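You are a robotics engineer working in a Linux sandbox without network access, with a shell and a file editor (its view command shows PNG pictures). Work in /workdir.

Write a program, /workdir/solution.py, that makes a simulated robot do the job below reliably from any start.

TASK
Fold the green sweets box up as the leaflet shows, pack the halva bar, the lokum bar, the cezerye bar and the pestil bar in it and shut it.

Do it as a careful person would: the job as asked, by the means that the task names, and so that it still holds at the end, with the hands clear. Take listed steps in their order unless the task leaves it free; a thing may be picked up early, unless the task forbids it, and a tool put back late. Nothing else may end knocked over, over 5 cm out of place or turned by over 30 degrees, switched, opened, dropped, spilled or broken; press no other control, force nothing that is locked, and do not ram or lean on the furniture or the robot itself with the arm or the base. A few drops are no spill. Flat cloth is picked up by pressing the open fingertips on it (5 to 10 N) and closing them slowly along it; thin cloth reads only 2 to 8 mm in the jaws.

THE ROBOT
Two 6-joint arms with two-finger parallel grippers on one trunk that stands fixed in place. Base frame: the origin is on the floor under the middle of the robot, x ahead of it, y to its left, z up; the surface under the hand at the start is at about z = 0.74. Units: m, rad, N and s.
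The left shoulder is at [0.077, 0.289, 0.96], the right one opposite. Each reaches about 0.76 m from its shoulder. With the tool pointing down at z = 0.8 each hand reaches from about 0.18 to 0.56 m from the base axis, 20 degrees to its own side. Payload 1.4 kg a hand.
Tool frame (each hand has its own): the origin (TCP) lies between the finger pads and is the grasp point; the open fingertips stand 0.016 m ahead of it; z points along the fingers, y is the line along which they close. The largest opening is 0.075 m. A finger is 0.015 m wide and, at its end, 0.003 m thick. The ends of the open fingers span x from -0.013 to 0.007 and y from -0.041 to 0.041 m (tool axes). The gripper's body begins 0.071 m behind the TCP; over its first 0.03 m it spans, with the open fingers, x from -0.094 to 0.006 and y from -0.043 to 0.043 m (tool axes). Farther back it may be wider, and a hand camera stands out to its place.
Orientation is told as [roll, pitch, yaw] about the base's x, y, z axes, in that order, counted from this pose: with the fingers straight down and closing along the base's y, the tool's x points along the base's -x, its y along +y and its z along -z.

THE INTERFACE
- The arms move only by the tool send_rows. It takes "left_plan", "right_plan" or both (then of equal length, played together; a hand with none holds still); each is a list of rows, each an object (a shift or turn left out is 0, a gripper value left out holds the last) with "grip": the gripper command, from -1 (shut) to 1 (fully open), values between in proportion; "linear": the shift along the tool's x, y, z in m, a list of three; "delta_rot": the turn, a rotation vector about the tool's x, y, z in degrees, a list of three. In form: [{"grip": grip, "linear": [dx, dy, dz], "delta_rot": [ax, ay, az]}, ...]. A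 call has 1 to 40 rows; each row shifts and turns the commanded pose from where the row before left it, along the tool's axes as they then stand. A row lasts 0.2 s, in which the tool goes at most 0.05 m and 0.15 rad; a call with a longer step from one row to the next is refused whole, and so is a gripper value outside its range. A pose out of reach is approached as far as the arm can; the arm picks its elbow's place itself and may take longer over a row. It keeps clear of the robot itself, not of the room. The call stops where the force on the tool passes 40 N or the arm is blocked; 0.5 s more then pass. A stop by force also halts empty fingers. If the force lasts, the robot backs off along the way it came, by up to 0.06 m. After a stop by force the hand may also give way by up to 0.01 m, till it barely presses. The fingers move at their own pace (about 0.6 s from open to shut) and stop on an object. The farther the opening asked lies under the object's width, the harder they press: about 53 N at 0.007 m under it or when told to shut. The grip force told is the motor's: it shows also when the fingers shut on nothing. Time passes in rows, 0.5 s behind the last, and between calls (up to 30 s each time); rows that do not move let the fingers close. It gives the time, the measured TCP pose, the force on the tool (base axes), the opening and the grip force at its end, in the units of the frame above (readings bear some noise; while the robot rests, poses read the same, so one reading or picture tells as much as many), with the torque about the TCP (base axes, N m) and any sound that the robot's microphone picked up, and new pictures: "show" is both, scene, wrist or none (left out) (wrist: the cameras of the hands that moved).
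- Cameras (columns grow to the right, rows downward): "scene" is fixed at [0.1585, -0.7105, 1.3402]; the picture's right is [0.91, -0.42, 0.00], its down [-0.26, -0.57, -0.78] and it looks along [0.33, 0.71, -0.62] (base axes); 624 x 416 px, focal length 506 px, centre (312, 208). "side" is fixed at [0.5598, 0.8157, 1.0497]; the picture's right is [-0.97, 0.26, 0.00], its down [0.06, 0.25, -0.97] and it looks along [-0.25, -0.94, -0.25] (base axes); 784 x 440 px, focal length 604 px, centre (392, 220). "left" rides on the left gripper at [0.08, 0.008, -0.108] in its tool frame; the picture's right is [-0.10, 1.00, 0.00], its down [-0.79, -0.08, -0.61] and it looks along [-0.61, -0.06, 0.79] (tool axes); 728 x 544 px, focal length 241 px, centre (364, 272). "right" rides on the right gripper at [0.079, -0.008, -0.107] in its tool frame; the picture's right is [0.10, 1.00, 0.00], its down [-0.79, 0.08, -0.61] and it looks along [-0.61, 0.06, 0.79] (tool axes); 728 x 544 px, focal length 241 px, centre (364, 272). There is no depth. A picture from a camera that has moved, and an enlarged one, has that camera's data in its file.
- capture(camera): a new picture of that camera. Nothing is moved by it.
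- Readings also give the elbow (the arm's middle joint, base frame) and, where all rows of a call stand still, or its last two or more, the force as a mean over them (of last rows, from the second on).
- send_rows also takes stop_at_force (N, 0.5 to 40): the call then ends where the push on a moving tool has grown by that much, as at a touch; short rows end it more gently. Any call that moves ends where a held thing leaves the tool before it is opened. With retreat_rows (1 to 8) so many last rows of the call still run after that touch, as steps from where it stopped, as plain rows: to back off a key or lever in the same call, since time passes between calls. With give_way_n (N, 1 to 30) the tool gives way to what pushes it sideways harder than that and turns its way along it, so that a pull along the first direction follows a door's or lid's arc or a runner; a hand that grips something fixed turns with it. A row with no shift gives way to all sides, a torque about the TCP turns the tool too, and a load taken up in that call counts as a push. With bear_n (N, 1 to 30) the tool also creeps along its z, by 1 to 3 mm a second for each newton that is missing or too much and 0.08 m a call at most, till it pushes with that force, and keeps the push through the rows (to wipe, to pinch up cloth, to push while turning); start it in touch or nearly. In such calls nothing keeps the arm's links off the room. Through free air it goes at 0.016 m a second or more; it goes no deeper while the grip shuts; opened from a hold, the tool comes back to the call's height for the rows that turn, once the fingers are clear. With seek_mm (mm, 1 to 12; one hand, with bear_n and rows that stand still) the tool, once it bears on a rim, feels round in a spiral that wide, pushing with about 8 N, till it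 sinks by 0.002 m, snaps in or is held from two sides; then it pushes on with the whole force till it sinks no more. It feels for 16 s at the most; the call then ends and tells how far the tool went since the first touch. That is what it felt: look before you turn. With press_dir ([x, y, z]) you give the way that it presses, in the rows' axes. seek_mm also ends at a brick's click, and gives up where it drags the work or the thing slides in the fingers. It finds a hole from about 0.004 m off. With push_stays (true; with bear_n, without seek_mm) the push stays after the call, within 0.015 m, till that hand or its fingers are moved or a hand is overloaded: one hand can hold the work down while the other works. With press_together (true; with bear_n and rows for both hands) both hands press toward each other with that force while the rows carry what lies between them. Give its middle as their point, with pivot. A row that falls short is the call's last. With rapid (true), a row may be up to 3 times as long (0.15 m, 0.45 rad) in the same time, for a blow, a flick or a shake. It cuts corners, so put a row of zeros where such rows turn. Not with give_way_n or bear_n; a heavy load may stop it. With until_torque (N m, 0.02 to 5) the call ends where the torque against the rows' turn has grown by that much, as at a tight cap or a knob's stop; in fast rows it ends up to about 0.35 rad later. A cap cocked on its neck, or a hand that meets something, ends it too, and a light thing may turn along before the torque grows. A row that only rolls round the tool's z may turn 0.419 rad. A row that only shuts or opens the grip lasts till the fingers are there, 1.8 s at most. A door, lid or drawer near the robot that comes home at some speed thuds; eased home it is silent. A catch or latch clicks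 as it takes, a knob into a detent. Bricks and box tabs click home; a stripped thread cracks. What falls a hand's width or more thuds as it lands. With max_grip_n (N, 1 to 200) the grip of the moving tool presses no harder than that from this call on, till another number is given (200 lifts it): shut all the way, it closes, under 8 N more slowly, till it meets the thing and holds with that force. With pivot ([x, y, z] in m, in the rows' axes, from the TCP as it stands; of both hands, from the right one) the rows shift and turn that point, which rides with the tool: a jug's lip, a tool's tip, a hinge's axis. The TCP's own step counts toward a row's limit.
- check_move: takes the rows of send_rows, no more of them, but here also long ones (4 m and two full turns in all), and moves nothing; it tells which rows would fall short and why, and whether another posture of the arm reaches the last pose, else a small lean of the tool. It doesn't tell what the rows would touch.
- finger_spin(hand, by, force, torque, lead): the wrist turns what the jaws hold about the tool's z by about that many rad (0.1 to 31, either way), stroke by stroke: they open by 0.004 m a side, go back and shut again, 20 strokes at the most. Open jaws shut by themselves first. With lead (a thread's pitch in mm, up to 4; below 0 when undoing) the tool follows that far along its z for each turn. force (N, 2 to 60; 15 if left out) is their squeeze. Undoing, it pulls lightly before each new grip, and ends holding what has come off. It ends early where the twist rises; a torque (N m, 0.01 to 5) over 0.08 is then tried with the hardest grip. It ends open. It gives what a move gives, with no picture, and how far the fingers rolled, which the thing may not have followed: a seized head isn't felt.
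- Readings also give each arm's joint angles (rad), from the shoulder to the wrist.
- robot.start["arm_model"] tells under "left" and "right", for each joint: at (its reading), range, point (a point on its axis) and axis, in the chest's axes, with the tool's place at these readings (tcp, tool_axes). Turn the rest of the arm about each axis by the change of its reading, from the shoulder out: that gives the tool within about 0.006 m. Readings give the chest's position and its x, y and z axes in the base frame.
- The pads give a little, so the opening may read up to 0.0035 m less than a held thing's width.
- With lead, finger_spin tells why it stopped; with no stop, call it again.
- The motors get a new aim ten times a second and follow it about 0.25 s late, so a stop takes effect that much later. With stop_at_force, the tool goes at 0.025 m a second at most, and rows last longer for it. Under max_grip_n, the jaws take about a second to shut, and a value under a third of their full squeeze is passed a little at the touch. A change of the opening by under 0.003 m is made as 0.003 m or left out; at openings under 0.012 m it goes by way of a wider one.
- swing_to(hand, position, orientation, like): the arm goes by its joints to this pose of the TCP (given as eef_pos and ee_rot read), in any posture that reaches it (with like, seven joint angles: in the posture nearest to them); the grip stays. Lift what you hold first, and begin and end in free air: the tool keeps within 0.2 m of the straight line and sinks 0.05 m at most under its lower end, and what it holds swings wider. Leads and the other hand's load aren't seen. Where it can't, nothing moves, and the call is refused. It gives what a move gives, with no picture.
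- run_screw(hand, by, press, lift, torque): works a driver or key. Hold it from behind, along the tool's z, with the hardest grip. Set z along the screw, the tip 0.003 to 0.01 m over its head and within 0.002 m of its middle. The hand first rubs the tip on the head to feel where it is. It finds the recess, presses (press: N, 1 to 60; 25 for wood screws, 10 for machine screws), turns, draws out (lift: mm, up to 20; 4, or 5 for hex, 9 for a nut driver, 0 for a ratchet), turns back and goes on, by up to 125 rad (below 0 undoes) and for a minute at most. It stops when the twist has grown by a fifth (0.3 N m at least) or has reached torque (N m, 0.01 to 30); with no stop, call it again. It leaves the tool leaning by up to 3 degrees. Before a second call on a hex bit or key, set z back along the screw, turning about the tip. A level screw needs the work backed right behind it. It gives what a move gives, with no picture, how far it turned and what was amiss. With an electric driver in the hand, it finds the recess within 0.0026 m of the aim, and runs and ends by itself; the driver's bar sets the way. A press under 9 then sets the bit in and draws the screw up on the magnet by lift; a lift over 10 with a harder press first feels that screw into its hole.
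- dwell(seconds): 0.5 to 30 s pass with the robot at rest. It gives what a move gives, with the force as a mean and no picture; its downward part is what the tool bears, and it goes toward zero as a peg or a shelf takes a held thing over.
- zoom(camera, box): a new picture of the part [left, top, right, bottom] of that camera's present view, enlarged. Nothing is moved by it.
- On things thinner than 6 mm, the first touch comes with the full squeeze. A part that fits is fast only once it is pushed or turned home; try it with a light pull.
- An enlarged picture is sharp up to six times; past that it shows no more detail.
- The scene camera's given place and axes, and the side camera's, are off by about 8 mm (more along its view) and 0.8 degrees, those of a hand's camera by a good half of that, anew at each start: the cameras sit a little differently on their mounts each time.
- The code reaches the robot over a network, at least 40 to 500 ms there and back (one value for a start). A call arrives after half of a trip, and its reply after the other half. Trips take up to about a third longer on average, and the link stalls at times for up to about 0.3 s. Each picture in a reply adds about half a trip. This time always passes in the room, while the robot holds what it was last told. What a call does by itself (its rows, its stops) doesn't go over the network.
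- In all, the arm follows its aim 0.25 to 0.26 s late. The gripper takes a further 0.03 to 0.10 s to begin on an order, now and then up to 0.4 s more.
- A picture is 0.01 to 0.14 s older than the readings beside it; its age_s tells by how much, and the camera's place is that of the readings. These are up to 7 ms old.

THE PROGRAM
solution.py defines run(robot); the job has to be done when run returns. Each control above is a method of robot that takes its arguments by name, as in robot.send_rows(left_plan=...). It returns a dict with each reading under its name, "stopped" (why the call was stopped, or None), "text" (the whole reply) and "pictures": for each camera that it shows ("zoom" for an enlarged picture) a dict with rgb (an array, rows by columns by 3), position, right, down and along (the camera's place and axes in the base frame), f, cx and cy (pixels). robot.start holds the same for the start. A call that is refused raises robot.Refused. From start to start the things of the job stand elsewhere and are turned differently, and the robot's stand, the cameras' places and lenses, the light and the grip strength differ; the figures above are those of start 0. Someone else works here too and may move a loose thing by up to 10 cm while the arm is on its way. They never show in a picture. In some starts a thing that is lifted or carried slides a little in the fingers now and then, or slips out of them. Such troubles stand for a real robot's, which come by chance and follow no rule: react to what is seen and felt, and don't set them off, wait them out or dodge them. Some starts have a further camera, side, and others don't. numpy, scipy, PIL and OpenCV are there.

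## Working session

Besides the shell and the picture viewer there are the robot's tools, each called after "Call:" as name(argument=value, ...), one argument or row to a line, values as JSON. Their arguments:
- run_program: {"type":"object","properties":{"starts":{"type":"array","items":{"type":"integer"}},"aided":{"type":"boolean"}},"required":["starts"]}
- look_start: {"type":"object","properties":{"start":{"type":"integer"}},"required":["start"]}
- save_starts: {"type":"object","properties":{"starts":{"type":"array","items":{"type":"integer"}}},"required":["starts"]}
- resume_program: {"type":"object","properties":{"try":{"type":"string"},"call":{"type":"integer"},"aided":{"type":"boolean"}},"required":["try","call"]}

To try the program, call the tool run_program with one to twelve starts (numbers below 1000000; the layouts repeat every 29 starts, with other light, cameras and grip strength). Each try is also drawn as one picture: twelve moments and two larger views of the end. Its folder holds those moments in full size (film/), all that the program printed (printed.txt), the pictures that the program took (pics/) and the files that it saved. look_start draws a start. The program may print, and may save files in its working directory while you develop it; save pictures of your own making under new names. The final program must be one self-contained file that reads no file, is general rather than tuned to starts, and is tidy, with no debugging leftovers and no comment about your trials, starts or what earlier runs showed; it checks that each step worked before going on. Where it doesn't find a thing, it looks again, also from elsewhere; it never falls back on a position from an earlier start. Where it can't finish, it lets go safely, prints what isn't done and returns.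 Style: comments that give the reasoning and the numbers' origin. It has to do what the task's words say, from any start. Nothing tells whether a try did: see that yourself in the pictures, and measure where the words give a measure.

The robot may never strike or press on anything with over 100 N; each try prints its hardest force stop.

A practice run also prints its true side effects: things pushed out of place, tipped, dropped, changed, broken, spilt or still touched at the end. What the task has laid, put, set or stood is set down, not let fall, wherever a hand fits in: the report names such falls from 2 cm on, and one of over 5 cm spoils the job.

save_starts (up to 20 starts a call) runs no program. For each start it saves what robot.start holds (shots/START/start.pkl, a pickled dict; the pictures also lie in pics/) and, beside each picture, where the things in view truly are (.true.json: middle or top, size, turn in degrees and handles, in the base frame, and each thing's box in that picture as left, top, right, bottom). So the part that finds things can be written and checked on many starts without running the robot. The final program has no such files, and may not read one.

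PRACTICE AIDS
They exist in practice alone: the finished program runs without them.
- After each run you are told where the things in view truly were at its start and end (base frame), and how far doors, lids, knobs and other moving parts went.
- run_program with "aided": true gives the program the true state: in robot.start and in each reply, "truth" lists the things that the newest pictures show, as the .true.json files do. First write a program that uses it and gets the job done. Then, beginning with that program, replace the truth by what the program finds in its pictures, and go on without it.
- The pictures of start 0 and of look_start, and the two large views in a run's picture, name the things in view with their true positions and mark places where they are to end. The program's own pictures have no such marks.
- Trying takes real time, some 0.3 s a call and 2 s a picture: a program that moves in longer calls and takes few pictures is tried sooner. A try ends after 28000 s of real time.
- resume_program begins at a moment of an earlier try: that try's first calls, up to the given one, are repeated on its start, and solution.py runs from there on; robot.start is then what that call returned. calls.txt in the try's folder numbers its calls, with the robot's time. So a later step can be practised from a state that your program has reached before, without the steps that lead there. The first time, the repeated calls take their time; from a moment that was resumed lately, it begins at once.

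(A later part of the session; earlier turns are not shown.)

```bash
cd /workdir && cat dev/core.py
```

```text
# ---------------------------------------------------------------- hands
HANDS = ('left', 'right')
TABLE = 0.74
TIP = np.array([0.0, 0.0, 0.016])
PEAK = np.array([0.006, 0.0, 0.0155])
OPEN = 0.075

def carried(pose, before, after):
    """Poses that have moved with the box."""
    Q = after.R @ before.R.T
    return after.pos + (pose[0] - before.pos) @ Q.T, Q @ pose[1]

class Key:
    """One step of a hand, for one variant or an array of them: the true pose, the jaws' opening, the state of the
    box then, and the force and torque that the hand exerts. `loads` lists (force, tool point at which it acts)."""
    def __init__(self, p, R, opening=0.0, box=None, loads=(), ask=None):
        self.p, self.R, self.opening, self.box = p, R, opening, box
        self.ask = opening if ask is None else ask
        self.cost = 0.0
        self.into = None          # the way into a panel that resists with an unknown force
        self.rise = 0.0           # how steeply the finger has to rise with that panel's edge
        self.grip = None          # the force that the jaws are to be limited to from here on
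        self.least = 0.0          # the opening under which the jaws have missed what they should hold
        self.push = np.zeros(p.shape[:-1] + (6,))
        for force, point in loads:
            self.push[..., :3] += force
            self.push[..., 3:] += np.cross(apply(R, point), force)
    def one(self):
        key = Key(self.p[0], self.R[0], self.opening, self.box, ask=self.ask)
        key.push, key.into, key.rise, key.least, key.grip = self.push[0], self.into, self.rise, self.least, self.grip
        return key
    def plus(self, force):
        key = Key(self.p, self.R, self.opening, self.box, [(force, TIP)], self.ask)
        key.push += self.push
        return key
    def carried(self, before, after):
        """The same step when the box is at another place."""
        key = Key(*carried((self.p, self.R), before, after), self.opening, after.with_(self.box.ang), ask=self.ask)
        key.push = (self.push.reshape(-1, 3) @ before.R @ after.R.T).reshape(self.push.shape)
        return key
    def following(self, box):
        """The same step when the box has slid a little."""
        key = copy.copy(self)
        key.p, key.box = self.p + box.pos - self.box.pos, Box(box.pos, self.box.R, self.box.ang)
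        return key
    def off(self, shift, opening=None, box=None):
        """The same pose, shifted and without load."""
        return Key(self.p + shift, self.R, self.opening if opening is None else opening, box or self.box)

class Hand:
    load = NO_LOAD                    # balls round what it carries, in tool axes
    def __init__(self, start, name):
        self.name, self.chain = name, Chain(start, name)
        self.q = self.chain.q0.copy()
        self.slack = np.zeros(6)      # side of the gear play that each joint rests on, -1 to 1
        self.read(start)
        self.cmd = self.q.copy()      # joint angles of the commanded pose
        self.sense = np.zeros(6)      # side of the friction band that the command is on
        self.band = np.array([[-6, -25, -26, -14, -10, -11], [6, 25, 10, 17, 10, 11]]) / 1000
        self.aim = self.q.copy()      # joint angles wanted at the end of the last move
        self.push = np.zeros(6)       # force and torque about the TCP that it is to exert
        self.opening = OPEN
        self.holds = None             # the panel that it presses on the table
        self.err = np.zeros(24)
    def read(self, r):
        self.stands_at(np.array(r[self.name + '_eef_pos'], float), rot_of(r[self.name + '_ee_rot']), np.array(r[self.name + '_joint angles'], float)[JOINTS])
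        self.force = np.array(r[self.name + '_ft_force'], float)
        self.width = float(r[self.name + '_grip_width'])
    def stands_at(self, p_read, R_read, q):
        """The pose is told more finely than the joint angles, so these are fitted to it."""
        self.p_read, self.R_read = p_read, R_read
        p, R, J = self.chain.jac(q)
        q = q + np.linalg.solve(J.T @ J + 1e-5 * np.eye(6), J.T @ np.r_[p_read - p, lg(R_read @ R.T)])
        self.travel = np.abs(q - self.q)
        self.slack = np.clip(self.slack + (q - self.q) / 0.012, -1, 1)
        self.q = q
    def true(self, q=None, err=None, slack=None):
        q = self.q if q is None else q
        e = self.err if err is None else err
        slack = self.slack if slack is None else slack
        p, R = self.chain.fk(q + e[:6] + e[6:12] * slack)
        return p + e[12:15] + R @ e[18:21], rv(e[15:18]) @ R
    def camera(self, err=None):
        e = self.err if err is None else err
        p, R = self.true(err=e)
        Q = rv(e[21:24])
        return p + R @ (PEAK + Q @ (self.eye[0] - PEAK)), R @ Q @ self.eye[1]
    def key(self, q=None):
        s = Key(*self.true(q), self.width, ask=self.opening)
        s.push = self.push
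        return s
    def tip(self, point=TIP):
        p, R = self.true()
        return p + R @ point
    def solve(self, p, R, slack):
        """Joint readings at which the hand truly has this pose."""
        e = self.err
        shift = e[:6] + e[6:12] * slack
        q, room, _ = self.chain.ik(p - e[12:15] - R @ e[18:21], rv(-e[15:18]) @ R)
        return q - shift, room
    def command(self, q, sense, push):
        lo, hi = self.band
        q = self.chain.loaded(q, push) if np.any(push) else q
        return np.clip(q + (lo + hi) / 2 + sense * (hi - lo) / 2, self.chain.lo + 0.01, self.chain.hi - 0.01)
    def told(self, p, R, push):
        """Roughly the pose that is commanded when the hand truly has this one."""
        return self.chain.fk(self.command(self.solve(p, R, 0)[0], 0, push))
    def learn(self, before):
        """A move against next to no force shows how far each joint trails its command."""
        miss = self.aim - self.q
        for j in np.flatnonzero((np.abs(self.sense) == 1) & (((self.q - before) * self.sense > 0.004) | (miss * self.sense > 0))):
            self.band[int(self.sense[j] > 0), j] += 0.5 * np.clip(miss[j], -0.012, 0.012)
        middle, half = np.clip(self.band.mean(0), -0.04, 0.04), np.clip((self.band[1] - self.band[0]) / 2, 0.002, 0.05)
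        self.band = np.array([middle - half, middle + half])
    def follow(self, poses, pushes):
        """Commands that lead the hand through true poses, each a friction band ahead of the joints."""
        out, slack = [], self.slack.copy()
        if not np.any(self.push):
            self.aim = self.q
        for i, (p, R) in enumerate(poses):
            q, room = self.solve(p, R, slack)
            if room < 0:
                note('out of reach', self.name, np.round(p, 3), round(room, 3))
            slack = np.clip(slack + (q - self.aim) / 0.012, -1, 1)
            self.sense = np.clip(self.sense + (q - self.aim) / 0.002, -1, 1)
            self.aim = q
            self.push = np.array(pushes[i], float)
            out.append(self.command(q, self.sense, self.push))
        return out
    def rows(self, commands):
        out = []
        for q in commands:
            (p0, Ra), (p1, Rb) = self.chain.fk(self.cmd), self.chain.fk(q)
            w = lg(Ra.T @ Rb)
            n = int(max(np.linalg.norm(p1 - p0) / 0.049, np.linalg.norm(w) / 0.148)) + 1
            for i in range(n):
                out.append({'linear': ((Ra @ rv(w * i / n)).T @ (p1 - p0) / n).tolist(), 'delta_rot': np.degrees(w / n).tolist()})
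            self.cmd = q
        return out

def between(a, b, point=TIP, step=0.02, turn=6.0, least=1):
    """Poses from a (left out) to b that move the given tool point along a straight line."""
    (pa, Ra), (pb, Rb) = a, b
    ta, tb, w = pa + Ra @ point, pb + Rb @ point, lg(Rb @ Ra.T)
    n = max(least, int(max(np.linalg.norm(tb - ta) / step, np.degrees(np.linalg.norm(w)) / turn)) + 1)
    out = []
    for u in np.arange(1, n + 1) / n:
        R = rv(u * w) @ Ra
        out.append((ta + u * (tb - ta) - R @ point, R))
    return out

def pose_at(P, R, point=TIP):
    return np.asarray(P, float) - R @ point, R

FINE = (0.012, 0.006, 0.003, 0.002, 0.0015)      # how far from its expected place an edge is sought, round by round
WIDE = (0.03, 0.02) + FINE
class World:
    """The robot and one Kalman filter over the box, both arms' errors and the fixed cameras' errors."""
    NB = 4 + len(HINGES)
    def __init__(self, robot):
        self.robot, self.last = robot, robot.start
        self.hands = {h: Hand(robot.start, h) for h in HANDS}
        self.fixed = {c: View(p) for c, p in robot.start['pictures'].items() if c not in HANDS}
        self.cam_err = {c: np.zeros(6) for c in self.fixed}
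        sd = [0.05, 0.05, 0.002, 0.3] + [0.002] * len(HINGES)
        self.slot = {}
        for h, hand in self.hands.items():
            v = View(robot.start['pictures'][h])
            hand.eye = hand.mount = (v.pos - hand.p_read) @ hand.R_read, hand.R_read.T @ v.R
            self.slot[h] = slice(len(sd), len(sd) + 24)
            sd += [0.015, 0.015, 0.02, 0.035, 0.035, 0.035] + [0.004, 0.003, 0.003, 0.008, 0.008, 0.012] + LOCAL_SD + [0.004] * 3 + [0.007] * 3
        for c in self.fixed:
            self.slot[c] = slice(len(sd), len(sd) + 6)
            sd += [0.01] * 3 + [0.012] * 3
        self.P = np.diag(np.square(sd))
        self.cameras = [*HANDS, *self.fixed]
        self.box, self.table = None, None
        self.things = {}              # blocks round the leaflet and the bars that lie outside the box
        self.packed = {}              # the place across the box (mm) of each bar in it
        self.free = set()             # the creases that have been worked and aren't locked, so that they may move
        self.clicks, self.slipped = 0, False
        self.tries = Counter()        # how often each step has been tried
        self.whim = 0.0               # how much chance counts in the choice of a stroke
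    def took(self, r):
        self.last = r
        for h, hand in self.hands.items():
            before = hand.tip()
            hand.read(r)
            if hand.holds:
                # The fingertip grips the card better than the table does, so it moves only along with the box.
                self.box = Box(self.box.pos + (hand.tip() - before) * [1, 1, 0], self.box.R, self.box.ang)
            keep = np.exp(-np.linalg.norm(hand.travel) / 0.6)
            k = np.arange(12, 18) + self.slot[h].start
            hand.err[12:18] *= keep
            self.P[k] *= keep
            self.P[:, k] *= keep
            self.P[k, k] += (1 - keep ** 2) * np.square(LOCAL_SD)
        return r
    def play(self, commands, opening=None, rest=2, **options):
        plans = {h: self.hands[h].rows(c) for h, c in commands.items()}
        for h, w in (opening or {}).items():
            w = np.atleast_1d(w)
            self.hands[h].opening = w[-1]
            plans[h] = plans.get(h) or [{} for _ in w]
            for i, width in enumerate(w):
                plans[h][i * len(plans[h]) // len(w)]['grip'] = float(np.clip(2 * width / OPEN - 1, -1, 1))
        n = max(map(len, plans.values())) + rest
        for i in range(0, n, 40):
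            part = {h + '_plan': [dict(row) for row in (p + [{'linear': [0, 0, 0]}] * n)[i:min(n, i + 40)]] for h, p in plans.items()}
            r = self.took(self.robot.send_rows(**part, **options))
            if any(w in r['text'] for w in ('click','thud','crack')): note('SOUND',[l for l in r['text'].split('\n') if any(w in l for w in ('click','thud','crack'))],[k for k in r if 'sound' in k])
            self.clicks += r['text'].count('click')
            self.slipped = 'left the tool' in (r['stopped'] or '')
            # A row that falls short does no harm if the arm catches up by the last one.
            short = ' '.join(re.findall(r'out of reach[^:]*: row ([\d ]+)', r['text'])).split()
            if short: note('SHORT', [l[-120:] for l in r['text'].split('\n') if 'reach' in l])
            if r['stopped'] or str(min(n - i, 40)) in short:
                note('STOP', r['stopped'] and r['stopped'][:70], [r[h + '_ft_force'] for h in HANDS])
                # A stop makes the measured poses the commanded ones, so a hand that holds the box down has to press anew.
                for h, hand in self.hands.items():
                    if r['stopped'] or h in plans:
                        push, hand.cmd, hand.aim, hand.push = hand.push, hand.q.copy(), hand.q.copy(), np.zeros(6)
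                        if hand.holds and h not in plans and self.slipped:
                            self.took(self.robot.send_rows(**{h + '_plan': hand.rows(hand.follow([hand.true()] * 2, [push / 2, push]))}))
                return False
        return True
    def shift_state(self, dx):
        b = self.box
        self.box = Box(b.pos + dx[:3], axis_turn((0, 0, 1), dx[3]) @ b.R, {n: b.ang[n] + np.degrees(d) for n, d in zip(HINGES, dx[4:])})
        for h, hand in self.hands.items():
            hand.err += dx[self.slot[h]]
        for c in self.fixed:
            self.cam_err[c] += dx[self.slot[c]]
    def loosen(self, shift, turn, creases=0.0):
        """The box may have shifted (m) and turned, and its free creases may have moved (degrees), by about this much."""
        creases = np.radians(creases) * np.array([n in self.free for n in HINGES])
        self.P[:self.NB, :self.NB] += np.diag(np.square(np.r_[shift, shift, 0, np.radians(turn), creases]))
    def pin(self, angles):
        """Creases that are locked at known angles."""
        k = [4 + HINGES.index(n) for n in angles]
        self.box, self.free = self.box.with_(angles), self.free - set(angles)
        self.P[k], self.P[:, k], self.P[k, k] = 0, 0, 0.01 ** 2
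    def place_view(self, camera, pic):
        """The view at its corrected place, and how that place depends on the filter's state."""
        v = View(pic)
        H = np.zeros((6, len(self.P)))
        if camera in self.hands:
            hand = self.hands[camera]
            R = v.R @ hand.mount[1].T
            hand.stands_at(v.pos - R @ hand.mount[0], R, hand.q)
            v.pos, v.R = hand.camera()
            for j in range(24):
                p, R = hand.camera(hand.err + 1e-5 * np.eye(24)[j])
                H[:, self.slot[camera].start + j] = np.r_[p - v.pos, lg(R @ v.R.T)] / 1e-5
            v.noise = [0.0003] * 3 + [0.002] * 3
        else:
            e = self.cam_err[camera]
            v.pos, v.R = self.fixed[camera].pos + e[:3], rv(e[3:]) @ self.fixed[camera].R
            H[:, self.slot[camera]] = np.eye(6)
            v.noise = [0.0003] * 3 + [0.0002] * 3
        v.H, v.camera = H, camera
        balls = [shape_of(self, h) for h in HANDS]
        v.balls = np.concatenate([b[0][0] for b in balls]), np.concatenate([b[2] for b in balls])
        v.range, v.green = np.linalg.norm(v.pos - self.box.pos), np.clip(v.feat[..., 0] / 0.1, -1, 1) * unhidden(v)
        return v
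    def trial(self, views, guesses, reaches=FINE, moved=0.0):
        """The state fitted to pictures from the best of some guesses at the box, which may have `moved` that far unseen."""
        P = self.P + np.diag(np.square(np.r_[moved, moved, 0, 5 * moved, np.zeros(len(self.P) - 4)]))
        H = np.vstack([np.eye(self.NB, len(P))] + [v.H for v in views])
        S = H @ P @ H.T + np.diag(np.square([1e-5] * self.NB + sum((v.noise for v in views), [])))
        K, trials = P @ H.T @ np.linalg.inv(S), []
        for box in guesses:
            placed_views = [copy.copy(v) for v in views]
            z, S_after, good, seen, fitted = fit(box, placed_views, S, reaches)
            trials.append(SimpleNamespace(box=box, z=z, step=K @ z, P=P - K @ (S - S_after) @ K.T, good=good, seen=seen, fitted=fitted, views=placed_views, moved=moved,
                                          score=good.sum() - 0.3 * seen.sum() + 0.15 * green_covered(fitted, placed_views), share=good.sum() / max(seen.sum(), 60)))
        return max(trials, key=lambda t: t.score + 4 * (t is trials[0]))
    def accept(self, trial, views):
        self.box, self.P = trial.box, (trial.P + trial.P.T) / 2
        self.shift_state(trial.step)
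        for v, d in zip(views, trial.z[self.NB:].reshape(-1, 6)):
            v.pos, v.R = v.pos + d[:3], rv(d[3:]) @ v.R
LOCAL_SD = [0.0015] * 3 + [0.006] * 3

def fit(box, views, prior, reaches):
    """The step of the box's pose, its creases and each camera's pose that makes the outlines match."""
    nb = World.NB
    x = np.zeros(len(prior))
    stiffness = np.linalg.inv(prior)
    first = [(v.pos.copy(), v.R.copy()) for v in views]
    def place(x):
        for i, (v, (p, R)) in enumerate(zip(views, first)):
            d = x[nb + 6 * i:nb + 6 * i + 6]
            v.pos, v.R = p + d[:3], rv(d[3:]) @ R
        return Box(box.pos + x[:3], axis_turn((0, 0, 1), x[3]) @ box.R, {n: box.ang[n] + np.degrees(d) for n, d in zip(HINGES, x[4:])})
    for reach in reaches:
        b = place(x)
        Rs, ts = b.frames()
        rs, Js, ws, noises, panels, seen = [], [], [], [], [], []
        for i, v in enumerate(views):
            e = visible_edges(v, (Rs, ts))
            off, w = find_edges(v, e, reach)
            m = w > 0
            k, scale = E_PANEL[e['k'][m]], e['scale'][m]
            P = ts[k] + np.einsum('nij,nj->ni', Rs[k], e['flat'][m])
            q, n = (P - v.pos) @ v.R, e['normal'][m]
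            g = np.c_[n, -np.sum(n * q[:, :2], 1) / q[:, 2]] @ v.R.T    # metres across the edge per metre of the point
            J = np.zeros((len(P), len(x)))
            J[:, :3], J[:, 3] = g, np.cross(P - b.pos, g)[:, 2]
            for j, name in enumerate(HINGES):
                R, t = Rs[j + 1], ts[j + 1]
                J[:, 4 + j] = RIDES[j + 1, k] * (np.cross(P - t - R @ PANELS[name]['pivot'], g) @ (R @ PANELS[name]['axis']))
            J[:, nb + 6 * i:nb + 6 * i + 6] = -np.c_[g, np.cross(P - v.pos, g)]
            rs.append(-off[m] / scale), Js.append(J), ws.append(w[m]), noises.append(np.hypot(0.0005, 0.7 / scale))
            panels.append(k), seen.append(E_PANEL[e['k']])
        r, J, weight, noise, panel, seen = map(np.concatenate, (rs, Js, ws, noises, panels, seen))
        dx = np.zeros(len(x))
        for width in (reach, reach / 2, reach / 4, reach / 4):
            c = np.maximum(width, noise)
            w = 0.5 * weight / (1 + ((r + J @ dx) / c) ** 2) ** 2 / c ** 2
            A = J.T @ (J * w[:, None]) + stiffness
            dx = -np.linalg.solve(A, J.T @ (w * r) + stiffness @ x)
        x += dx
    good = np.abs(r + J @ dx) < 1.5 * noise
    return x, np.linalg.inv(A), np.bincount(panel[good], minlength=len(NAMES)), np.bincount(seen, minlength=len(NAMES)), place(x)

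def green_covered(box, views):
    """The area of green that the box covers in the pictures, less that of other colours, in squares of 4 mm."""
    total = 0
    for v in views:
        step = max(0.004 * v.f / v.range, 3)
        uv = np.stack(np.meshgrid(*[np.arange(0, n, step) for n in v.size]), -1).reshape(-1, 2).astype(int)
        uv = uv[first_hit(box.frames(), v.pos, v.rays(uv))[1] >= 0]
        total += v.green[uv[:, 1], uv[:, 0]].sum() * (step * v.range / v.f / 0.004) ** 2
    return total

def _rides():
    M = np.eye(len(NAMES))
    for i, n in enumerate(NAMES[1:], 1):
        M[:, i] += M[:, NAMES.index(PANELS[n]['parent'])]
    return M
RIDES = _rides()   # RIDES[a, b] is 1 where panel b moves with crease a
```

```bash
cd /workdir && cat dev/fold.py | head -330
```

```text
# ---------------------------------------------------------------- a fingertip on a panel
def _finger_edges():
    """Points along the four long edges of a finger: x, y from the pad, z."""
    up = np.r_[np.arange(0, 0.016, 0.001), np.arange(0.016, 0.047, 0.002)]
    thick = 0.0025 + 0.17 * up + 0.25 * np.maximum(up - 0.026, 0)
    front, rear = 0 * up + 0.006, -0.0053 - 0.85 * up
    return np.concatenate([np.c_[x, y, TIP[2] - up] for x, y in ((front, 0 * up), (front, thick), (rear, 0 * up), (rear, 0.0013 + thick / 2))])
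FINGER_EDGES = _finger_edges()
SHUT_EDGES = np.r_[FINGER_EDGES, FINGER_EDGES * [1, -1, 1]]

def within(name, uv):
    """Whether points in the flat blank's axes lie on a panel (its convex hull)."""
    ring = cv2.convexHull(PANELS[name]['outline'].astype(np.float32))[:, 0].astype(float)
    t = np.roll(ring, -1, 0) - ring
    return np.all(uv @ np.c_[t[:, 1], -t[:, 0]].T <= np.sum(ring * np.c_[t[:, 1], -t[:, 0]], 1) + 1e-7, -1)

def normal(box, name, face=-1):
    return face * box.frames()[0][NAMES.index(name)][:, 2]

def way_off(box, name, face=-1):
    """The way off a panel's face: along its normal, but never down into the table."""
    away = normal(box, name, face)
    away[2] = max(away[2], 0)
    return away / np.linalg.norm(away)

def touch(box, name, spot, R, opening, face=-1, finger=None):
    """TCP places, one for each R, at which a fingertip lies on a face of a panel (-1: the box's outside) at `spot` (mm).
    Where the finger's shank meets the panel's edge first, it stays that much short.
    `finger` is the side (+-1 along the tool's y) of the one that touches, if the jaws are open.
    Also gives the places of contact in the flat blank's axes."""
    Rs, ts = box.frames()
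    Rp, t = Rs[NAMES.index(name)], ts[NAMES.index(name)]
    if finger is None:
        rays, tip = SHUT_EDGES @ R.transpose(0, 2, 1), R @ TIP
    else:
        side = np.stack([1 + 0 * finger, finger, 1 + 0 * finger], -1)[:, None]
        rays = ((FINGER_EDGES + [0, opening / 2, 0]) * side) @ R.transpose(0, 2, 1)
        tip = R @ TIP + R[..., 1] * finger[:, None] * opening / 2
    p = box.at(*spot, 0, name) - tip
    # The tip stays a centimetre under the panel's highest edge, so that this can't slip off it.
    brim = (PANELS[name]['outline'] @ Rp[2, :2]).max() + t[2]
    away = way_off(box, name, face)
    p[:, 2] = np.maximum(np.minimum(p[:, 2], brim - 0.010 - 0.1 * min(brim - TABLE, 0.04) + 0.022 * away[2] - tip[:, 2]), box.pos[2] - rays[..., 2].min(1))
    local, d = (p[:, None] + rays - t) @ Rp, away @ Rp
    shift = (face * CARD / 2 - local[..., 2]) / d[2]
    hits = local[..., :2] + shift[..., None] * d[:2]
    shift = np.where(within(name, hits), shift, 0)
    return p + shift.max(1)[:, None] * away, hits[np.arange(len(p)), shift.argmax(1)]

def lever(name, uv):
    """How far points of a panel are from its crease."""
    x, y, _ = PANELS[name]['axis']
    return np.abs((uv - PANELS[name]['pivot'][:2]) @ [-y, x])

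# A crease bent this far (degrees) ... keeps this much; past about 115 degrees it is crushed and keeps more.
PEAKS, KEPT = (0, 12, 42, 106, 138, 160), (0, 0, 17, 56, 78, 90)
def keeps(peak):
    return np.interp(peak, PEAKS, KEPT)

def turns(angles, axis):
    return rv(np.radians(angles)[:, None] * np.eye(3)[axis])

# ---------------------------------------------------------------- strokes
class Stroke:
    """A move in many variants. keys(box, k) lists its steps for the variants k; the first and last are in free air.
    `touching` names the panels that the fingers are meant to meet."""
    def __init__(self, box, keys, cost, touching):
        steps = keys(box, np.arange(len(cost)))
        self.box, self.keys, self.touching = box, keys, touching
        self.limit = dict.fromkeys(HANDS, 2.0)     # the ease that something else allows each hand and variant
        self.held = len(steps)                     # for how many steps the other hand holds the box
        self.cost = cost + np.max([s.cost + 0 * cost for s in steps], 0)
        hardest = int(np.argmax([np.abs(s.push).max() for s in steps]))
        self.samples = [steps[i] for i in sorted({*np.linspace(0, len(steps) - 1, 9).astype(int), 1, hardest})]
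        # How well the hand clears the box itself is the same wherever the box lies.
        self.bound = np.full(len(cost), 1.3)
        for s in self.samples:
            k, balls = np.flatnonzero(self.bound > 0), hand_balls(s.opening)
            if len(k):
                c = s.p[k, None] + balls[:, :3] @ s.R[k].transpose(0, 2, 1)
                self.bound[k] = np.minimum(self.bound[k], clearance(c, balls[:, 3], panel_blocks(s.box), touching))
    def rate(self, W, h, box, quick=False, most=60, mate=NOBODY):
        """The best variants for a hand, with their ease less their cost; reach sifts them before clearance does."""
        samples = [s if box is self.box else s.carried(self.box, box) for s in (self.samples[2::3] if quick else self.samples)]
        score = np.minimum(self.bound, self.limit[h])
        k = np.flatnonzero(score > 0.15)
        score = score[k]
        for step in ('reach', 'clearance'):
            for s in samples:
                if len(k):
                    new = (W.hands[h].chain.ik(s.p[k], s.R[k])[1] - 0.03) / 0.2 if step == 'reach' else ease(W, h, s.p[k], s.R[k], s.opening, s.box, mate, self.touching, 0.1, s.push[k])
                    score = np.minimum(score, new)
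                    k, score = k[score > 0.15], score[score > 0.15]
            if step == 'reach' and mate is not NOBODY and len(k):
                s = samples[len(samples) // 2]
                score = np.minimum(score, ease(W, h, s.p[k], s.R[k], s.opening, s.box, mate, self.touching, 0.1, s.push[k]))
                k, score = k[score > 0.15], score[score > 0.15]
            order = np.argsort(self.cost[k] - score)
            if step == 'reach':
                order = order[:150:3] if quick else order[:400]
            k, score = k[order], score[order]
        return [(worth, h, i) for worth, i in zip(score - self.cost[k], k[:most])]
    def steps(self, box, i):
        return [s.one() for s in self.keys(box, np.array([i]))]

def sweep(W, h, steps):
    """The balls of an arm along a stroke."""
    return shape_of(W, h, [steps[j] for j in np.linspace(0, len(steps) - 1, 11).astype(int)])

def press_poses(W, h, places, states, mate, force):
    """Poses of the shut fingers on these places (listed best first), best first, each with its worth."""
    i, lean, toward, spin = grid(np.arange(len(places)), (12, 26, 38, 50), np.arange(0, 360, 30), np.arange(0, 360, 24))
    R = leaning(lean, toward, spin)
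    p = np.array(places)[i] - apply(R, lowest_corner(R))
    cost = 0.002 * lean + 0.02 * i
    _, room, joints = W.hands[h].chain.ik(p, R)
    score = np.minimum((room - 0.03) / 0.2, 1.3)
    if len(mate[0]):
        # Crossed arms lock each other in: each wrist has to keep to its own side of the other.
        apart = (joints[:, 1, 1, None] - mate[0][:, 4 - ARM_BALLS, 1]) * (1 if h == 'left' else -1)
        score = np.minimum(score, 0.4 + apart.min(1) / 0.1)
    for box, who in [(states[0], (mate[0][::max(1, len(mate[0]) - 1)], [], mate[2]))] + [(b, NOBODY) for b in states[1:]] + [(states[0], mate)]:
        k = np.flatnonzero(score > 0.15)
        k = k[np.argsort((cost - score)[k])]
        if who is mate:
            score[k[150:]], k = 0, k[:150]
        if len(k):
            score[k] = np.minimum(score[k], ease(W, h, p[k], R[k], 0.0, box, who, ROLL * int(places[0][2] > TABLE + 0.02), floor=0.15, push=np.r_[-force * UP, 0, 0, 0]))
    return [(score[k] - cost[k], (p[k], R[k])) for k in np.argsort(cost - score)[:4] if score[k] > 0.15]

def look_again(W, h):
    """A last look from a hand before it touches the box; if that has been moved, the stroke has to be planned anew."""
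    before = W.box
    W.loosen(0.002, 1)
    look(W, [h])
    if max(np.linalg.norm(W.box.at(0, y) - before.at(0, y)) for y in (-100, 100)) > 0.025:
        raise Trouble('the box has moved')

def press(W, h, pose):
    """Come down on the box from just above, looking first, and keep it pressed on the table."""
    before = W.box
    look_again(W, h)
    p, R = carried(pose, before, W.box)
    move(W, h, [Key(p + 0.004 * UP, R)] + [Key(p, R, loads=[(-u * HOLD * UP, TIP)]) for u in (0.2, 0.6, 1)])
    W.hands[h].holds = True

HOLD = 14.0
def pair(W, stroke, box, spots):
    """The best hand and variant for a stroke with the box at this place, and poses for the other hand on the spots."""
    options = sorted(sum((stroke.rate(W, h, box) for h in HANDS), []), reverse=True)
    best = -9, None, None, None
    for worth, h, i in options[:1] + options[2:40:7]:
        if worth < best[0] + 0.15:
            break
        if not spots:
            return worth, h, i, None
        steps = stroke.steps(box, i)[:stroke.held]
        states = [steps[j].box for j in np.linspace(0, len(steps) - 4, 6).astype(int)]
        poses = press_poses(W, other(h), [box.at(*s) for s in spots], states, sweep(W, h, steps), HOLD)
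        if poses and min(worth, poses[0][0]) > best[0]:
            best = min(worth, poses[0][0]), h, i, poses
    return best

# ---------------------------------------------------------------- sliding the box to where a stroke is easy
def shifted(box, d):
    """The box moved by x, y (m) and turned (degrees)."""
    return Box(box.pos + [d[0], d[1], 0], Rz(d[2]) @ box.R, box.ang)

def slide_path(W, d):
    """The steps of a slide, which turns the box before, while or after shifting it, or None. The box must
    meet nothing on the way, and its floor must stay where the table is known to be."""
    Rs, ts = W.box.frames()
    rim = (ts[E_PANEL] + apply(Rs[E_PANEL], E_POINT))[::3] - W.box.pos
    end = shifted(W.box, d)
    if any(cv2.pointPolygonTest(W.table, end.at(x, y)[:2].tolist(), False) < 0 for x in (-90, 90) for y in (-60, 60)):
        return None
    for corner in np.array([np.array(d) / 2, (d[0], d[1], 0), (0, 0, d[2])]):
        path = np.concatenate([np.linspace(a, b, int(np.abs((b - a) / [0.02, 0.02, 7]).max()) + 2) for a, b in ((0 * corner, corner), (corner, d))])
        points = np.array([W.box.pos + [x, y, 0] + rim @ Rz(turn).T for x, y, turn in path])
        gap = np.min([block_gap(points, 0, b).min(1) for b in (TRUNK['plate'], TRUNK['column'], *W.things.values())], 0)
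        if gap.min() >= min(0.012, gap[0] - 0.001):
            return path
    return None

def handles(box):
    """Places where the jaws can pinch a standing wall: panel, spot and the bearing of its outside."""
    out = [('side' + t, (s * 120, y), 90 - 90 * s) for t, s in SIDES for y in (0, -30, 30) if box.ang['side' + t] > 55]
    return out + [('front', (x, -90), -90) for x in (0, -40, 40) if min(box.ang[n] for n in ('front', 'top', 'inner')) > 80]

def drag_stroke(box, path):
    """The open fingertips press on the floor and take the box along, since they grip it twice as well as the table does."""
    out, side, flip = grid(np.arange(0, 180, 20), np.arange(-40, 41, 10), (90, -90))
    R_all = turns(out, 2) @ turns(side, 0) @ turns(flip, 2) @ R0
    def keys(box, k):
        def key(d, press, ahead=np.zeros(3)):
            b = shifted(box, d)
            R, pull = b.R @ R_all[k], 0.3 * ahead * [1, 1, 0] / (np.linalg.norm(ahead[:2]) + 0.001)
            return Key(b.at(0, 0, 1.5) - apply(R, lowest_corner(R) * [1, 0, 1]), R, 0.06, b, [(press * (pull - UP), TIP)])
        on = [key(path[0], press) for press in (2, 6, 12)] + [key(b, 12, b - a) for a, b in zip(path, path[1:])] + [key(path[-1], press) for press in (8, 2)]
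        return [on[0].off(z * UP) for z in (0.025, 0.005)] + on + [on[-1].off(z * UP) for z in (0.006, 0.03)]
    return Stroke(box, keys, 0.003 * np.abs(side), ())

def slide_stroke(box, path, only=None):
    """The jaws pinch a wall and take the box along, lifted a little so that they don't press it on the table."""
    grips = [g for g in handles(box) if only in (None, g[0])]
    if not grips:
        return drag_stroke(box, path)
    j, side, flip = grid(np.arange(len(grips)), np.arange(-40, 41, 10), (90, -90))
    out = np.array([g[2] for g in grips])[j]
    R_all = turns(out, 2) @ turns(side, 0) @ turns(flip, 2) @ R0
    def keys(box, k):
        def key(d, lift, opening):
            b = shifted(box, d)
            R = b.R @ R_all[k]
            return Key(np.array([b.at(*spot, 0, name) for name, spot, _ in grips])[j[k]] + lift * UP - R @ TIP, R, max(opening, 0.004), b, ask=opening)
        first = [key(path[0], 0.05, 0.034), key(path[0], 0, 0.034)] + [key(path[0], 0, 0)] * 5
        return first + [key(d, 0.004, 0) for d in path] + [key(path[-1], 0, 0)] + [key(path[-1], z, 0.034) for z in (0, 0, 0.05)]
    return Stroke(box, keys, 0.003 * np.abs(side) + 0.03 * (j % 3 > 0), [g[0] for g in grips] + ['top', 'inner'])

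def better_place(W, stroke, spots, now):
    """The slide that makes a stroke easiest for the least effort, or None; found by sampling ever closer round the best."""
    def effort(d):
        return 0.1 + 1.2 * np.hypot(d[0], d[1]) + 0.002 * abs(d[2])
    found = []
    for spread in (1, 1.5, 0.5, 0.3):
        middle = max(found)[1] if found and spread < 1 else np.r_[(np.array([0.38, 0]) - W.box.pos[:2]) / 2, 0]
        tries = middle + spread * RNG.normal(0, 1, (200, 3)) * [0.04, 0.06, 30]
        for d in itertools.islice((d for d in tries if slide_path(W, d) is not None), 20):
            b = shifted(W.box, d)
            worths = [max([o[0] for o in stroke.rate(W, h, b, True)], default=-1) for h in HANDS]
            if spots:
                far = [np.linalg.norm(b.pos[:2] - W.hands[other(h)].chain.foot[:2]) for h in HANDS]
                worths = np.minimum(worths, (0.64 - np.array(far)) / 0.1)
            found.append((min(max(worths), 1.0) - effort(d), tuple(d)))
    best = now, None
    for guess, d in sorted(found, reverse=True)[:8]:
        if guess > best[0] + 0.1:
            worth = min(pair(W, stroke, shifted(W.box, d), spots)[0], pair(W, slide_stroke(W.box, slide_path(W, d)), W.box, ())[0] + 0.4, 1.0) - effort(d)
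            best = max(best, (worth, d), key=lambda o: o[0])
    return best[1]

def slide(W, d):
    reached = perform(W, slide_stroke(W.box, slide_path(W, d)), may_slide=False, max_grip_n=20)
    W.box = reached.box.with_(W.box.ang)
    W.loosen(0.008, 3)
    observe(W)

def choose(W, stroke, spots=(), may_slide=True):
    """As `pair`, after sliding the box to a better place if that pays."""
    # Where a stroke has failed, another variant of it gets its chance.
    stroke.cost = stroke.cost + RNG.uniform(0, W.whim, len(stroke.cost))
    worth, h, i, poses = pair(W, stroke, W.box, spots)
    for _ in range(3):
        d = better_place(W, stroke, spots, worth) if may_slide and worth < 0.55 else None
        if d is None:
            break
        note('SLIDE', round(worth, 2), np.round(d, 3))
        slide(W, d)
        worth, h, i, poses = pair(W, stroke, W.box, spots)
        if worth > 0.3:
            break
    note('READY', str(h), i, round(worth, 2))
    return worth, h, i, poses

def get_ready(W, stroke, spots=(), may_slide=True):
    """Bring one hand to the stroke's start and set the other on the floor at one of the spots. Gives hand and variant."""
    _, h, i, poses = choose(W, stroke, spots, may_slide)
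    if h is None:
        raise Trouble('out of reach')
    g, steps = other(h), stroke.steps(W.box, i)[:stroke.held]
    holder, mate = W.hands[g], sweep(W, h, steps)
    p, R = holder.true()
    stays = min(ease(W, g, p[None] + 0.004 * UP, R[None], holder.width, s.box, mate, ROLL * int(p[2] > TABLE + 0.04), push=holder.push)[0] for s in steps[::4])
    if spots and holder.holds and stays > 0.7 and min(np.linalg.norm(W.box.at(*s) - holder.tip()) for s in spots) < 0.025:
        way = find_way(W, h, (steps[0].p, steps[0].R), steps[0].opening)
        if way is not None:
            follow_way(W, h, way, steps[0].opening)
            return h, i
    let_go(W, g)
    if not spots and stays < 0.9:
        park(W, g, mate)
    travel(W, h, (steps[0].p, steps[0].R), steps[0].opening)
    if not spots:
        return h, i
    for _, (p, R) in poses:
        way = find_way(W, g, (p + 0.02 * UP, R), 0.0)
        if way is not None:
            follow_way(W, g, way, 0.0)
            press(W, g, (p, R))
            return h, i
    raise Trouble('no way for the holding hand')

def push_stroke(box, name, spots, there, back, carry=0.0, crush=0.0, face=-1, touching=(), count=2500):
    """Shut fingertips push a panel through `there`, a list of crease angles, press on it with the force `crush`, and let it
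    come `back`. While the panel is low the finger's shank carries its edge by friction, pressing against it with `carry`."""
    path = there + back
    j = RNG.integers(len(spots), size=count)
    lean, toward, spin, follow = (RNG.uniform(0, 1, (count, 4)) ** [0.7, 1, 1, 2] * [52, 360, 360, 0.6]).T
    R_all = box.R.T @ leaning(lean, toward, spin)
    # The hand may turn along with the panel by the share `follow`.
    turned = [lg(box.R.T @ box.with_(a).frames()[0][NAMES.index(name)] @ box.with_(path[len(path) // 3]).frames()[0][NAMES.index(name)].T @ box.R) for a in path]
    def keys(box, k):
        out = []
        for angles, turn in zip(path, turned):
            b, R = box.with_(angles), box.R @ rv(follow[k, None] * turn) @ R_all[k]
            p, uv = np.zeros((len(k), 3)), np.zeros((len(k), 2))
            for n in np.unique(j[k]):
                p[j[k] == n], uv[j[k] == n] = touch(b, name, spots[n], R[j[k] == n], 0.0, face)
            outward, away = normal(b, name, face), way_off(b, name, face)
            key = Key(p, R, 0.0, b, [(-carry * np.clip(-outward[2] / 0.5 - 0.3, 0, 1) * away, TIP)])
            # Bad are a contact near the crease, a finger that points away from the face, and one that overhangs a low edge.
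            key.into, key.cost = -away, 30 * np.maximum(lever(name, np.array(spots[0]) / 1000) - 0.004 - lever(name, uv), 0)
            key.cost += 0.3 * np.maximum(R[..., 2] @ outward, 0)
            key.rise = np.clip(-2 * outward[2], 0, 1) * np.clip((outward[2] + 0.94) * 8, 0, 1)
            if outward[2] < -0.6:
                rays = SHUT_EDGES @ R.transpose(0, 2, 1)
                height, ahead = rays[..., 2] - rays[..., 2].min(1, keepdims=True), -rays @ away
                ramp = np.degrees((np.where(height < 0.004, ahead, -1).max(1) - np.where(height < 0.018, ahead, -1).max(1)) / 0.014)
                key.cost += 0.004 * (25 - np.degrees(-R[..., 2] @ away)).clip(0) + 0.04 * np.maximum(-12 - ramp, 0)
            out.append(key)
        def off(key):
            return [key.off(-0.007 * key.into), key.off(-0.009 * key.into - 0.035 * key.R[..., 2])]
        ends, peak = off(out[0])[::-1] + off(out[-1]), out[len(there) - 1]
        # Leaning the force downward, as far as friction allows, keeps it from shoving the box.
        down = (peak.into - 0.4 * UP) / np.linalg.norm(peak.into - 0.4 * UP)
        hard = [peak.plus(u * crush * down) for u in (0.25, 0.5, 0.75, 1, 1, 1, 1, 0.6, 0.25) if crush]
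        for key in out[len(there):]:
            key.into = None
        return ends[:2] + out[:len(there)] + hard + out[len(there):] + ends[2:]
```

```bash
cd /workdir && cat dev/fold.py | tail -n +331
```

```text
    return Stroke(box, keys, 0.002 * lean + 0.04 * j + 0.15 * follow, (name, *touching))

def jaw_axes(out, tilt, side, flip):
    """Tool axes, in the box's, with the jaws closing along the bearing `out`; `tilt` lifts the outer finger."""
    return Rz(out) @ Ry(-tilt) @ turns(side, 0) @ turns(flip, 2) @ R0

def jaw_tip(out, side, flip, which, opening):
    """The lowest corner of the outer (1) or inner (-1) finger's pad, in tool axes."""
    R = jaw_axes(out, 0, side, flip)
    return np.c_[lowest_corner(R)[:, 0], which * np.sign(R[..., 1] @ Rz(out)[:, 0]) * opening / 2, 0 * side + TIP[2]]

def scoop_stroke(box, shares, name, edges, out, rise=42, press=25.0, span=0.066):
    """One fingertip presses the card on the table, the other squeezes a panel's cut edge and lifts it by friction
    as the hand tilts. `shares` tells how the bend spreads over the creases between the two."""
    j, side, flip = grid(np.arange(len(edges)), np.arange(-40, 41, 8), (90, -90))
    def keys(box, k):
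        o = box.R @ Rz(out)[:, 0]
        def tip(which, w):
            return jaw_tip(out, side[k], flip[k], which, w)
        def edge(b):
            return np.array([b.at(*e, -1.5, name) for e in edges])[j[k]]
        # The inner fingertip stays where it is set down; the outer one starts on the table.
        foot = edge(box) * [1, 1, 0] + (box.pos[2] + CARD / 2) * UP - span * o
        under = edge(box)[0, 2] - (box.pos[2] - CARD / 2)
        def key(b, inner, outer, opening=None):
            d = edge(b)[0] - foot[0]
            d = np.array([d @ o, d[2]])
            R = box.R @ jaw_axes(out, np.degrees(np.arctan2(d[1], d[0]) - np.arcsin(under / np.linalg.norm(d))), side[k], flip[k])
            w = opening or np.sqrt(d @ d - under ** 2)
            return Key(foot - apply(R, tip(-1, w)), R, w, b, [(-inner * press * UP, tip(-1, w)), (-outer * press * UP, tip(1, w))], opening or 0.0)
        down = key(box, 0.15, 0.15, OPEN)
        steps = [down.off(0.02 * UP), down.off(0.004 * UP), down, key(box, 0.5, 0.5, OPEN)] + [key(box, 0.5, 0.5) for _ in range(4)]
        steps[-1].least = span - 0.018
        for a in np.linspace(0, rise, int(rise / 5) + 1):
            b = box.with_({n: box.ang[n] + share * a for n, share in shares.items()})
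            steps.append(key(b, 1, 0))
        rest = box.with_({n: max(keeps(b.ang[n]), box.ang[n]) for n in shares})
        end = key(b, 0.3, 0, OPEN)
        return steps + [end, end.off(0.006 * UP + 0.003 * o, box=rest), end.off(0.03 * UP + 0.003 * o, box=rest)]
    return Stroke(box, keys, 0.004 * np.abs(side) + 0.03 * j, (name, *shares))

def roll_stroke(box, reach=30):
    """One finger of the open jaws pushes the inner wall over and down, `reach` mm from its crease; the other
    catches the front wall from outside, and in the end the two pinch the double wall. The tabs have to slide over the
    floor for that, and would jam if the pad rubbed downward: so the jaws then close along a line that rises."""
    far, lean, flip, most = grid((42, 56, 70), np.arange(-20, 21, 10), (90, -90), (22, 30, 38))
    x, side = np.sign(flip) * far, -np.sign(flip) * lean
    start = np.array([box.ang[n] for n in ROLL])
    curl = max(start[1] + start[2] + 15, 60)
    def state(over):
        top = max(start[1], np.interp(over, (0, 100, 130, 158, 168, 180), (0, 68, 88, 88, 75, 68)))
        return np.interp(over, (60, 100, 130, 152), (76, 84, 88, 90)), top, over - top
    path = [*np.linspace(start, state(curl), 7)] + [state(a) for a in np.linspace(curl, 158, 14)[1:]]
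    def keys(box, k):
        def key(angles, tilt, down=5.0):
            b, over = box.with_(dict(zip(ROLL, angles))), angles[1] + angles[2]
            R = box.R @ turns(tilt + 0 * side[k], 0) @ jaw_axes(90, 0, side[k], flip[k])
            lead = np.sign(R[..., 1] @ box.R[:, 1])
            p = np.zeros((len(k), 3))
            for n in np.unique(x[k]):
                m = x[k] == n
                p[m] = touch(b, 'inner', (n, -118.3 - reach), R[m], 0.0, finger=lead[m])[0]
            # The other finger comes down well outside the front wall and only then closes in on it, with its tip or its pad.
            along, outward = R[..., 1] * lead[:, None], normal(b, 'front')
            to_brim = b.at(0, -111.5, -1.5, 'front') - p - R @ TIP
            gap = max((to_brim @ outward / -(along @ outward)).max(), -np.sum(to_brim * along, 1).min()) + np.interp(over, (100, 128), (0.012, 0))
            w = gap if over > 90 else np.clip(gap, 0.03, 0.05)
            if over > 122:
                return Key(p - along * w / 2, R, w, b, [(-down * UP, TIP)], ask=w if over < 160 else 0.0)
            out = Key(p - along * w / 2, R, w, b, [(-normal(b, 'inner') * over / 70, TIP)])
            out.into = -normal(b, 'inner')
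            return out
        def tilt(angles):
            """Both pads stick, so the outer one has to stay at one height on the front wall."""
            _, y, z = box.local(box.with_(dict(zip(ROLL, angles))).at(0, -118.3 - reach, -1.5, 'inner'))
            return np.minimum(most[k], np.degrees(np.arctan2(z - 21, y + 68)))
        out = [key(a, tilt(a)) for a in path]
        pinch = [key(state(a), -8, 2.0) for a in (163, 170, 176, 180, 180, 180)]
        bare = box.copy(**dict.fromkeys((*ROLL, 'fear+', 'fear-'), 0))
        def heel(u, z, force=0.0, opening=0.0):
            R = box.R @ turns(np.full(len(k), -8 + 5 * u), 0) @ jaw_axes(90, 0, (1 - u) * side[k] - u * 27 * np.sign(flip[k]), flip[k])
            tips = np.array([box.at(n, -63.5 - 60 * opening, z) for n in x[k]])
            key = Key(tips - R @ TIP, R, max(opening, 0.009), bare, [(-force * UP, HEEL)], ask=opening)
            key.grip = 8
            return key
        first = out[0]
        away = way_off(first.box, 'inner')
        return ([first.off(0.009 * away - 0.03 * first.R[..., 2]), first.off(0.007 * away)] + out + pinch
                + [heel(u, 18) for u in (0, 0, 0.5, 1)] + [heel(1, z, f) for z, f in ((16, 4), (13, 9), (11, 14), (10, 20), (10, 26), (10, 31), (10, 12), (11, 2))]
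                + [heel(1, z, 0, w) for z, w in ((11, 0.02), (13, 0.045), (22, 0.07), (45, 0.07), (80, 0.07))])
    return Stroke(box, keys, 0.003 * np.abs(lean - 10) + 0.002 * np.abs(far - 56) + 0.004 * np.abs(most - 30), ROLL + ('fear+', 'fear-'))
HEEL = np.array([-0.094, 0, -0.071])

def lid_state(total):
    """How a bend spreads over the creases of the back wall and the lid: the back wall goes first."""
    lid = max(0.2 * total, total - 90)
    return {'back': total - lid, 'lid': lid}

def lift_stroke(box, rise=90):
    """The jaws pinch a wing lightly, so that it can turn between them, and take the lid over far enough to stay upright."""
    s, y, side, flip, follow = grid((1, -1), (200, 180), np.arange(-40, 41, 10), (90, -90), (0.45, 0.6, 0.75))
    upright = box.with_({'wing+': 90, 'wing-': 90})
    def keys(box, k):
        def key(a, opening, lift=0.0, out=0.0):
            b = Box(box.pos, box.R, {**upright.ang, **lid_state(a)})
            R = box.R @ turns(follow[k] * a, 0) @ jaw_axes(0, 0, side[k], flip[k])
            spots = np.array([b.at(n * 112, m, -out, 'wing' + '-+'[int(n > 0)]) for n, m in zip(s[k], y[k])])
            return Key(spots - lift * R[..., 2] - R @ TIP, R, max(opening, 0.004), b, ask=opening)
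        rest = keeps(lid_state(rise)['back']) + keeps(lid_state(rise)['lid']) + 4
        return ([key(0, 0.046, 0.045, 8), key(0, 0.046, 0, 8)] + [key(0, 0, 0, out) for out in (8, 4, 0, 0, 0)]
                + [key(a, 0) for a in (*np.linspace(0, rise, 14)[1:], *np.linspace(rise, rest, 6)[1:])]
                + [key(rest, 0.046, 0, 8)] * 2 + [key(rest, 0.046, 0.04, 8)])
    return Stroke(box, keys, 0.002 * np.abs(side) + 0.3 * (0.75 - follow), ('wing+', 'wing-'))

def seat_stroke(box):
    """The end of the shut fingers, set level across the double wall, presses its top down."""
    x, side, across, yaw = grid((-60, -40, -20, 0, 20, 40, 60), np.arange(-40, 41, 10), (-8, 0, 8, 16), (-30, -15, 0, 15, 30, 150, 165, 180, 195, 210))
    R_all = turns(-across, 0) @ turns(side, 1) @ jaw_axes(90, 0, 0 * side, yaw)
    def keys(box, k):
        R = box.R @ R_all[k]
        key = Key(np.array([box.at(n, -61.5, 47.5) for n in x[k]]) - apply(R, lowest_corner(R) * [0, 1, 1]), R, 0.0, box)
        return [key.off(0.03 * UP), key.off(0.007 * UP)] + [key.plus(-f * UP) for f in (3, 8, 14, 20, 26, 29, 12, 2)] + [key.off(0.006 * UP), key.off(0.03 * UP)]
    # What counts is how level the fingertip's end lies across the wall; its inner corner may be a little lower.
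    slope = np.degrees(np.arctan(R_all[:, 2, 0] / R_all[:, 1, 0]))
    return Stroke(box, keys, 0.003 * np.abs(side) + 0.001 * np.abs(x) + 0.02 * np.abs(slope + 3) + 0.3 * np.abs(np.sin(np.radians(yaw))), ROLL)

def lid_over(box, total):
    """The back wall's and the lid's creases when the lid is pushed over: the wall goes on until it meets the ears."""
    lid = max(box.ang['lid'], total - 90.5)
    return {'back': total - lid, 'lid': lid}

# The flap's tip passes the front wall's top when the lid is 163 degrees over; at 168 a finger on the flap's middle has to leave.
TUCKING = (155, 159, 162, 165, 168)
def tuck_stroke(box, bent):
    """Shut fingertips push the flap in until it is `bent` that far, and keep it so while the lid comes down."""
    x, lean, toward, spin = grid((0, 30, -30), (30, 40, 50), np.arange(-130, -49, 20), np.arange(0, 360, 15))
    R_all, loose = leaning(lean, toward, spin), min(box.ang['flap'], bent)
    def keys(box, k):
        def key(total, flap):
            R, b, p = box.R @ R_all[k], box.with_({'back': 90.5, 'lid': total - 90.5, 'flap': flap}), np.zeros((len(k), 3))
            for n in np.unique(x[k]):
                p[x[k] == n] = touch(b, 'flap', (n, 254), R[x[k] == n], 0.0)[0]
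            # The crease takes about 0.08 N there for each degree.
            return Key(p, R, 0.0, b, [(-0.08 * (flap - loose + 6) * normal(b, 'flap'), TIP)])
        on = [key(TUCKING[0], flap) for flap in np.linspace(loose, bent, 4)] + [key(total, bent) for total in TUCKING[1:]]
        away = normal(on[0].box, 'flap')
        return ([on[0].off(d * away) for d in (0.025, 0.005)] + on[1:]
                + [on[-1].off(z * UP - y * box.R[:, 1]) for y, z in ((0.008, 0.002), (0.025, 0.008), (0.055, 0.03))])
    return Stroke(box, keys, 0.002 * np.abs(toward + 90) + 0.002 * np.abs(x) + 0.004 * np.abs(lean - 45), ('flap', 'lid') + ROLL)

GRASP = np.array([0.0, 0.0, 0.010])     # the tool point that is put 4 mm over a bar's middle
# The hand leans along the bar, and takes it at or beside its middle. For a far bar the jaws may also come askew
# or tilted: they set it straight as they shut.
BAR_SIDE, BAR_FLIP, BAR_END, BAR_ALONG, BAR_ASKEW, BAR_TILT = grid(np.arange(-48, 49, 8), (90, -90), (90, -90), (0, 0.014, -0.014), (0, 18, -18, 35, -35), (0, 14, -14))
BAR_COST = 0.002 * np.abs(BAR_SIDE) + 5 * np.abs(BAR_ALONG) + 0.016 * np.abs(BAR_ASKEW) + 0.035 * np.abs(BAR_TILT)
BAR_AXES = jaw_axes(90, 0, BAR_SIDE, BAR_FLIP)
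def bar_key(middle, R, k, lift, opening, box, ask=None):
    middle, R = middle + R[..., 0] * BAR_ALONG[k, None], R @ BAR_AXES[k]
    return Key(middle + (0.004 + lift) * UP - R @ GRASP, R, opening, box, ask=ask)

def pick_stroke(box, name, bar, opening):
    def keys(box, k):
        def key(lift, opening, ask=None):
            return bar_key(bar[0], bar[1] @ turns(BAR_ASKEW[k], 2) @ turns(BAR_TILT[k], 0), k, lift, opening, box, ask)
        return [key(z, opening) for z in (0.06, 0.025, 0)] + [key(z, 2 * BAR[1], 0.0) for z in (0, 0.02, 0.055)]
    return Stroke(box, keys, BAR_COST + 2 * (opening < 0.05) * (BAR_ASKEW != 0), (name,))

def put_stroke(box, spot, turn=0.0):
    """Set a bar down with its middle at `spot` (mm, the box's axes), along the box's y or turned from that."""
    def keys(box, k):
        def key(lift, opening, ask=None):
            return bar_key(box.at(*spot), box.R @ turns(BAR_END[k] + turn, 2), k, lift, opening, box, ask)
        return [key(z, 2 * BAR[1], 0.0) for z in (0.07, 0.05, 0.024, 0.004, 0)] + [key(z, 0.039) for z in (0, 0.022, 0.07)]
    return Stroke(box, keys, BAR_COST, ('side+', 'side-'))
```

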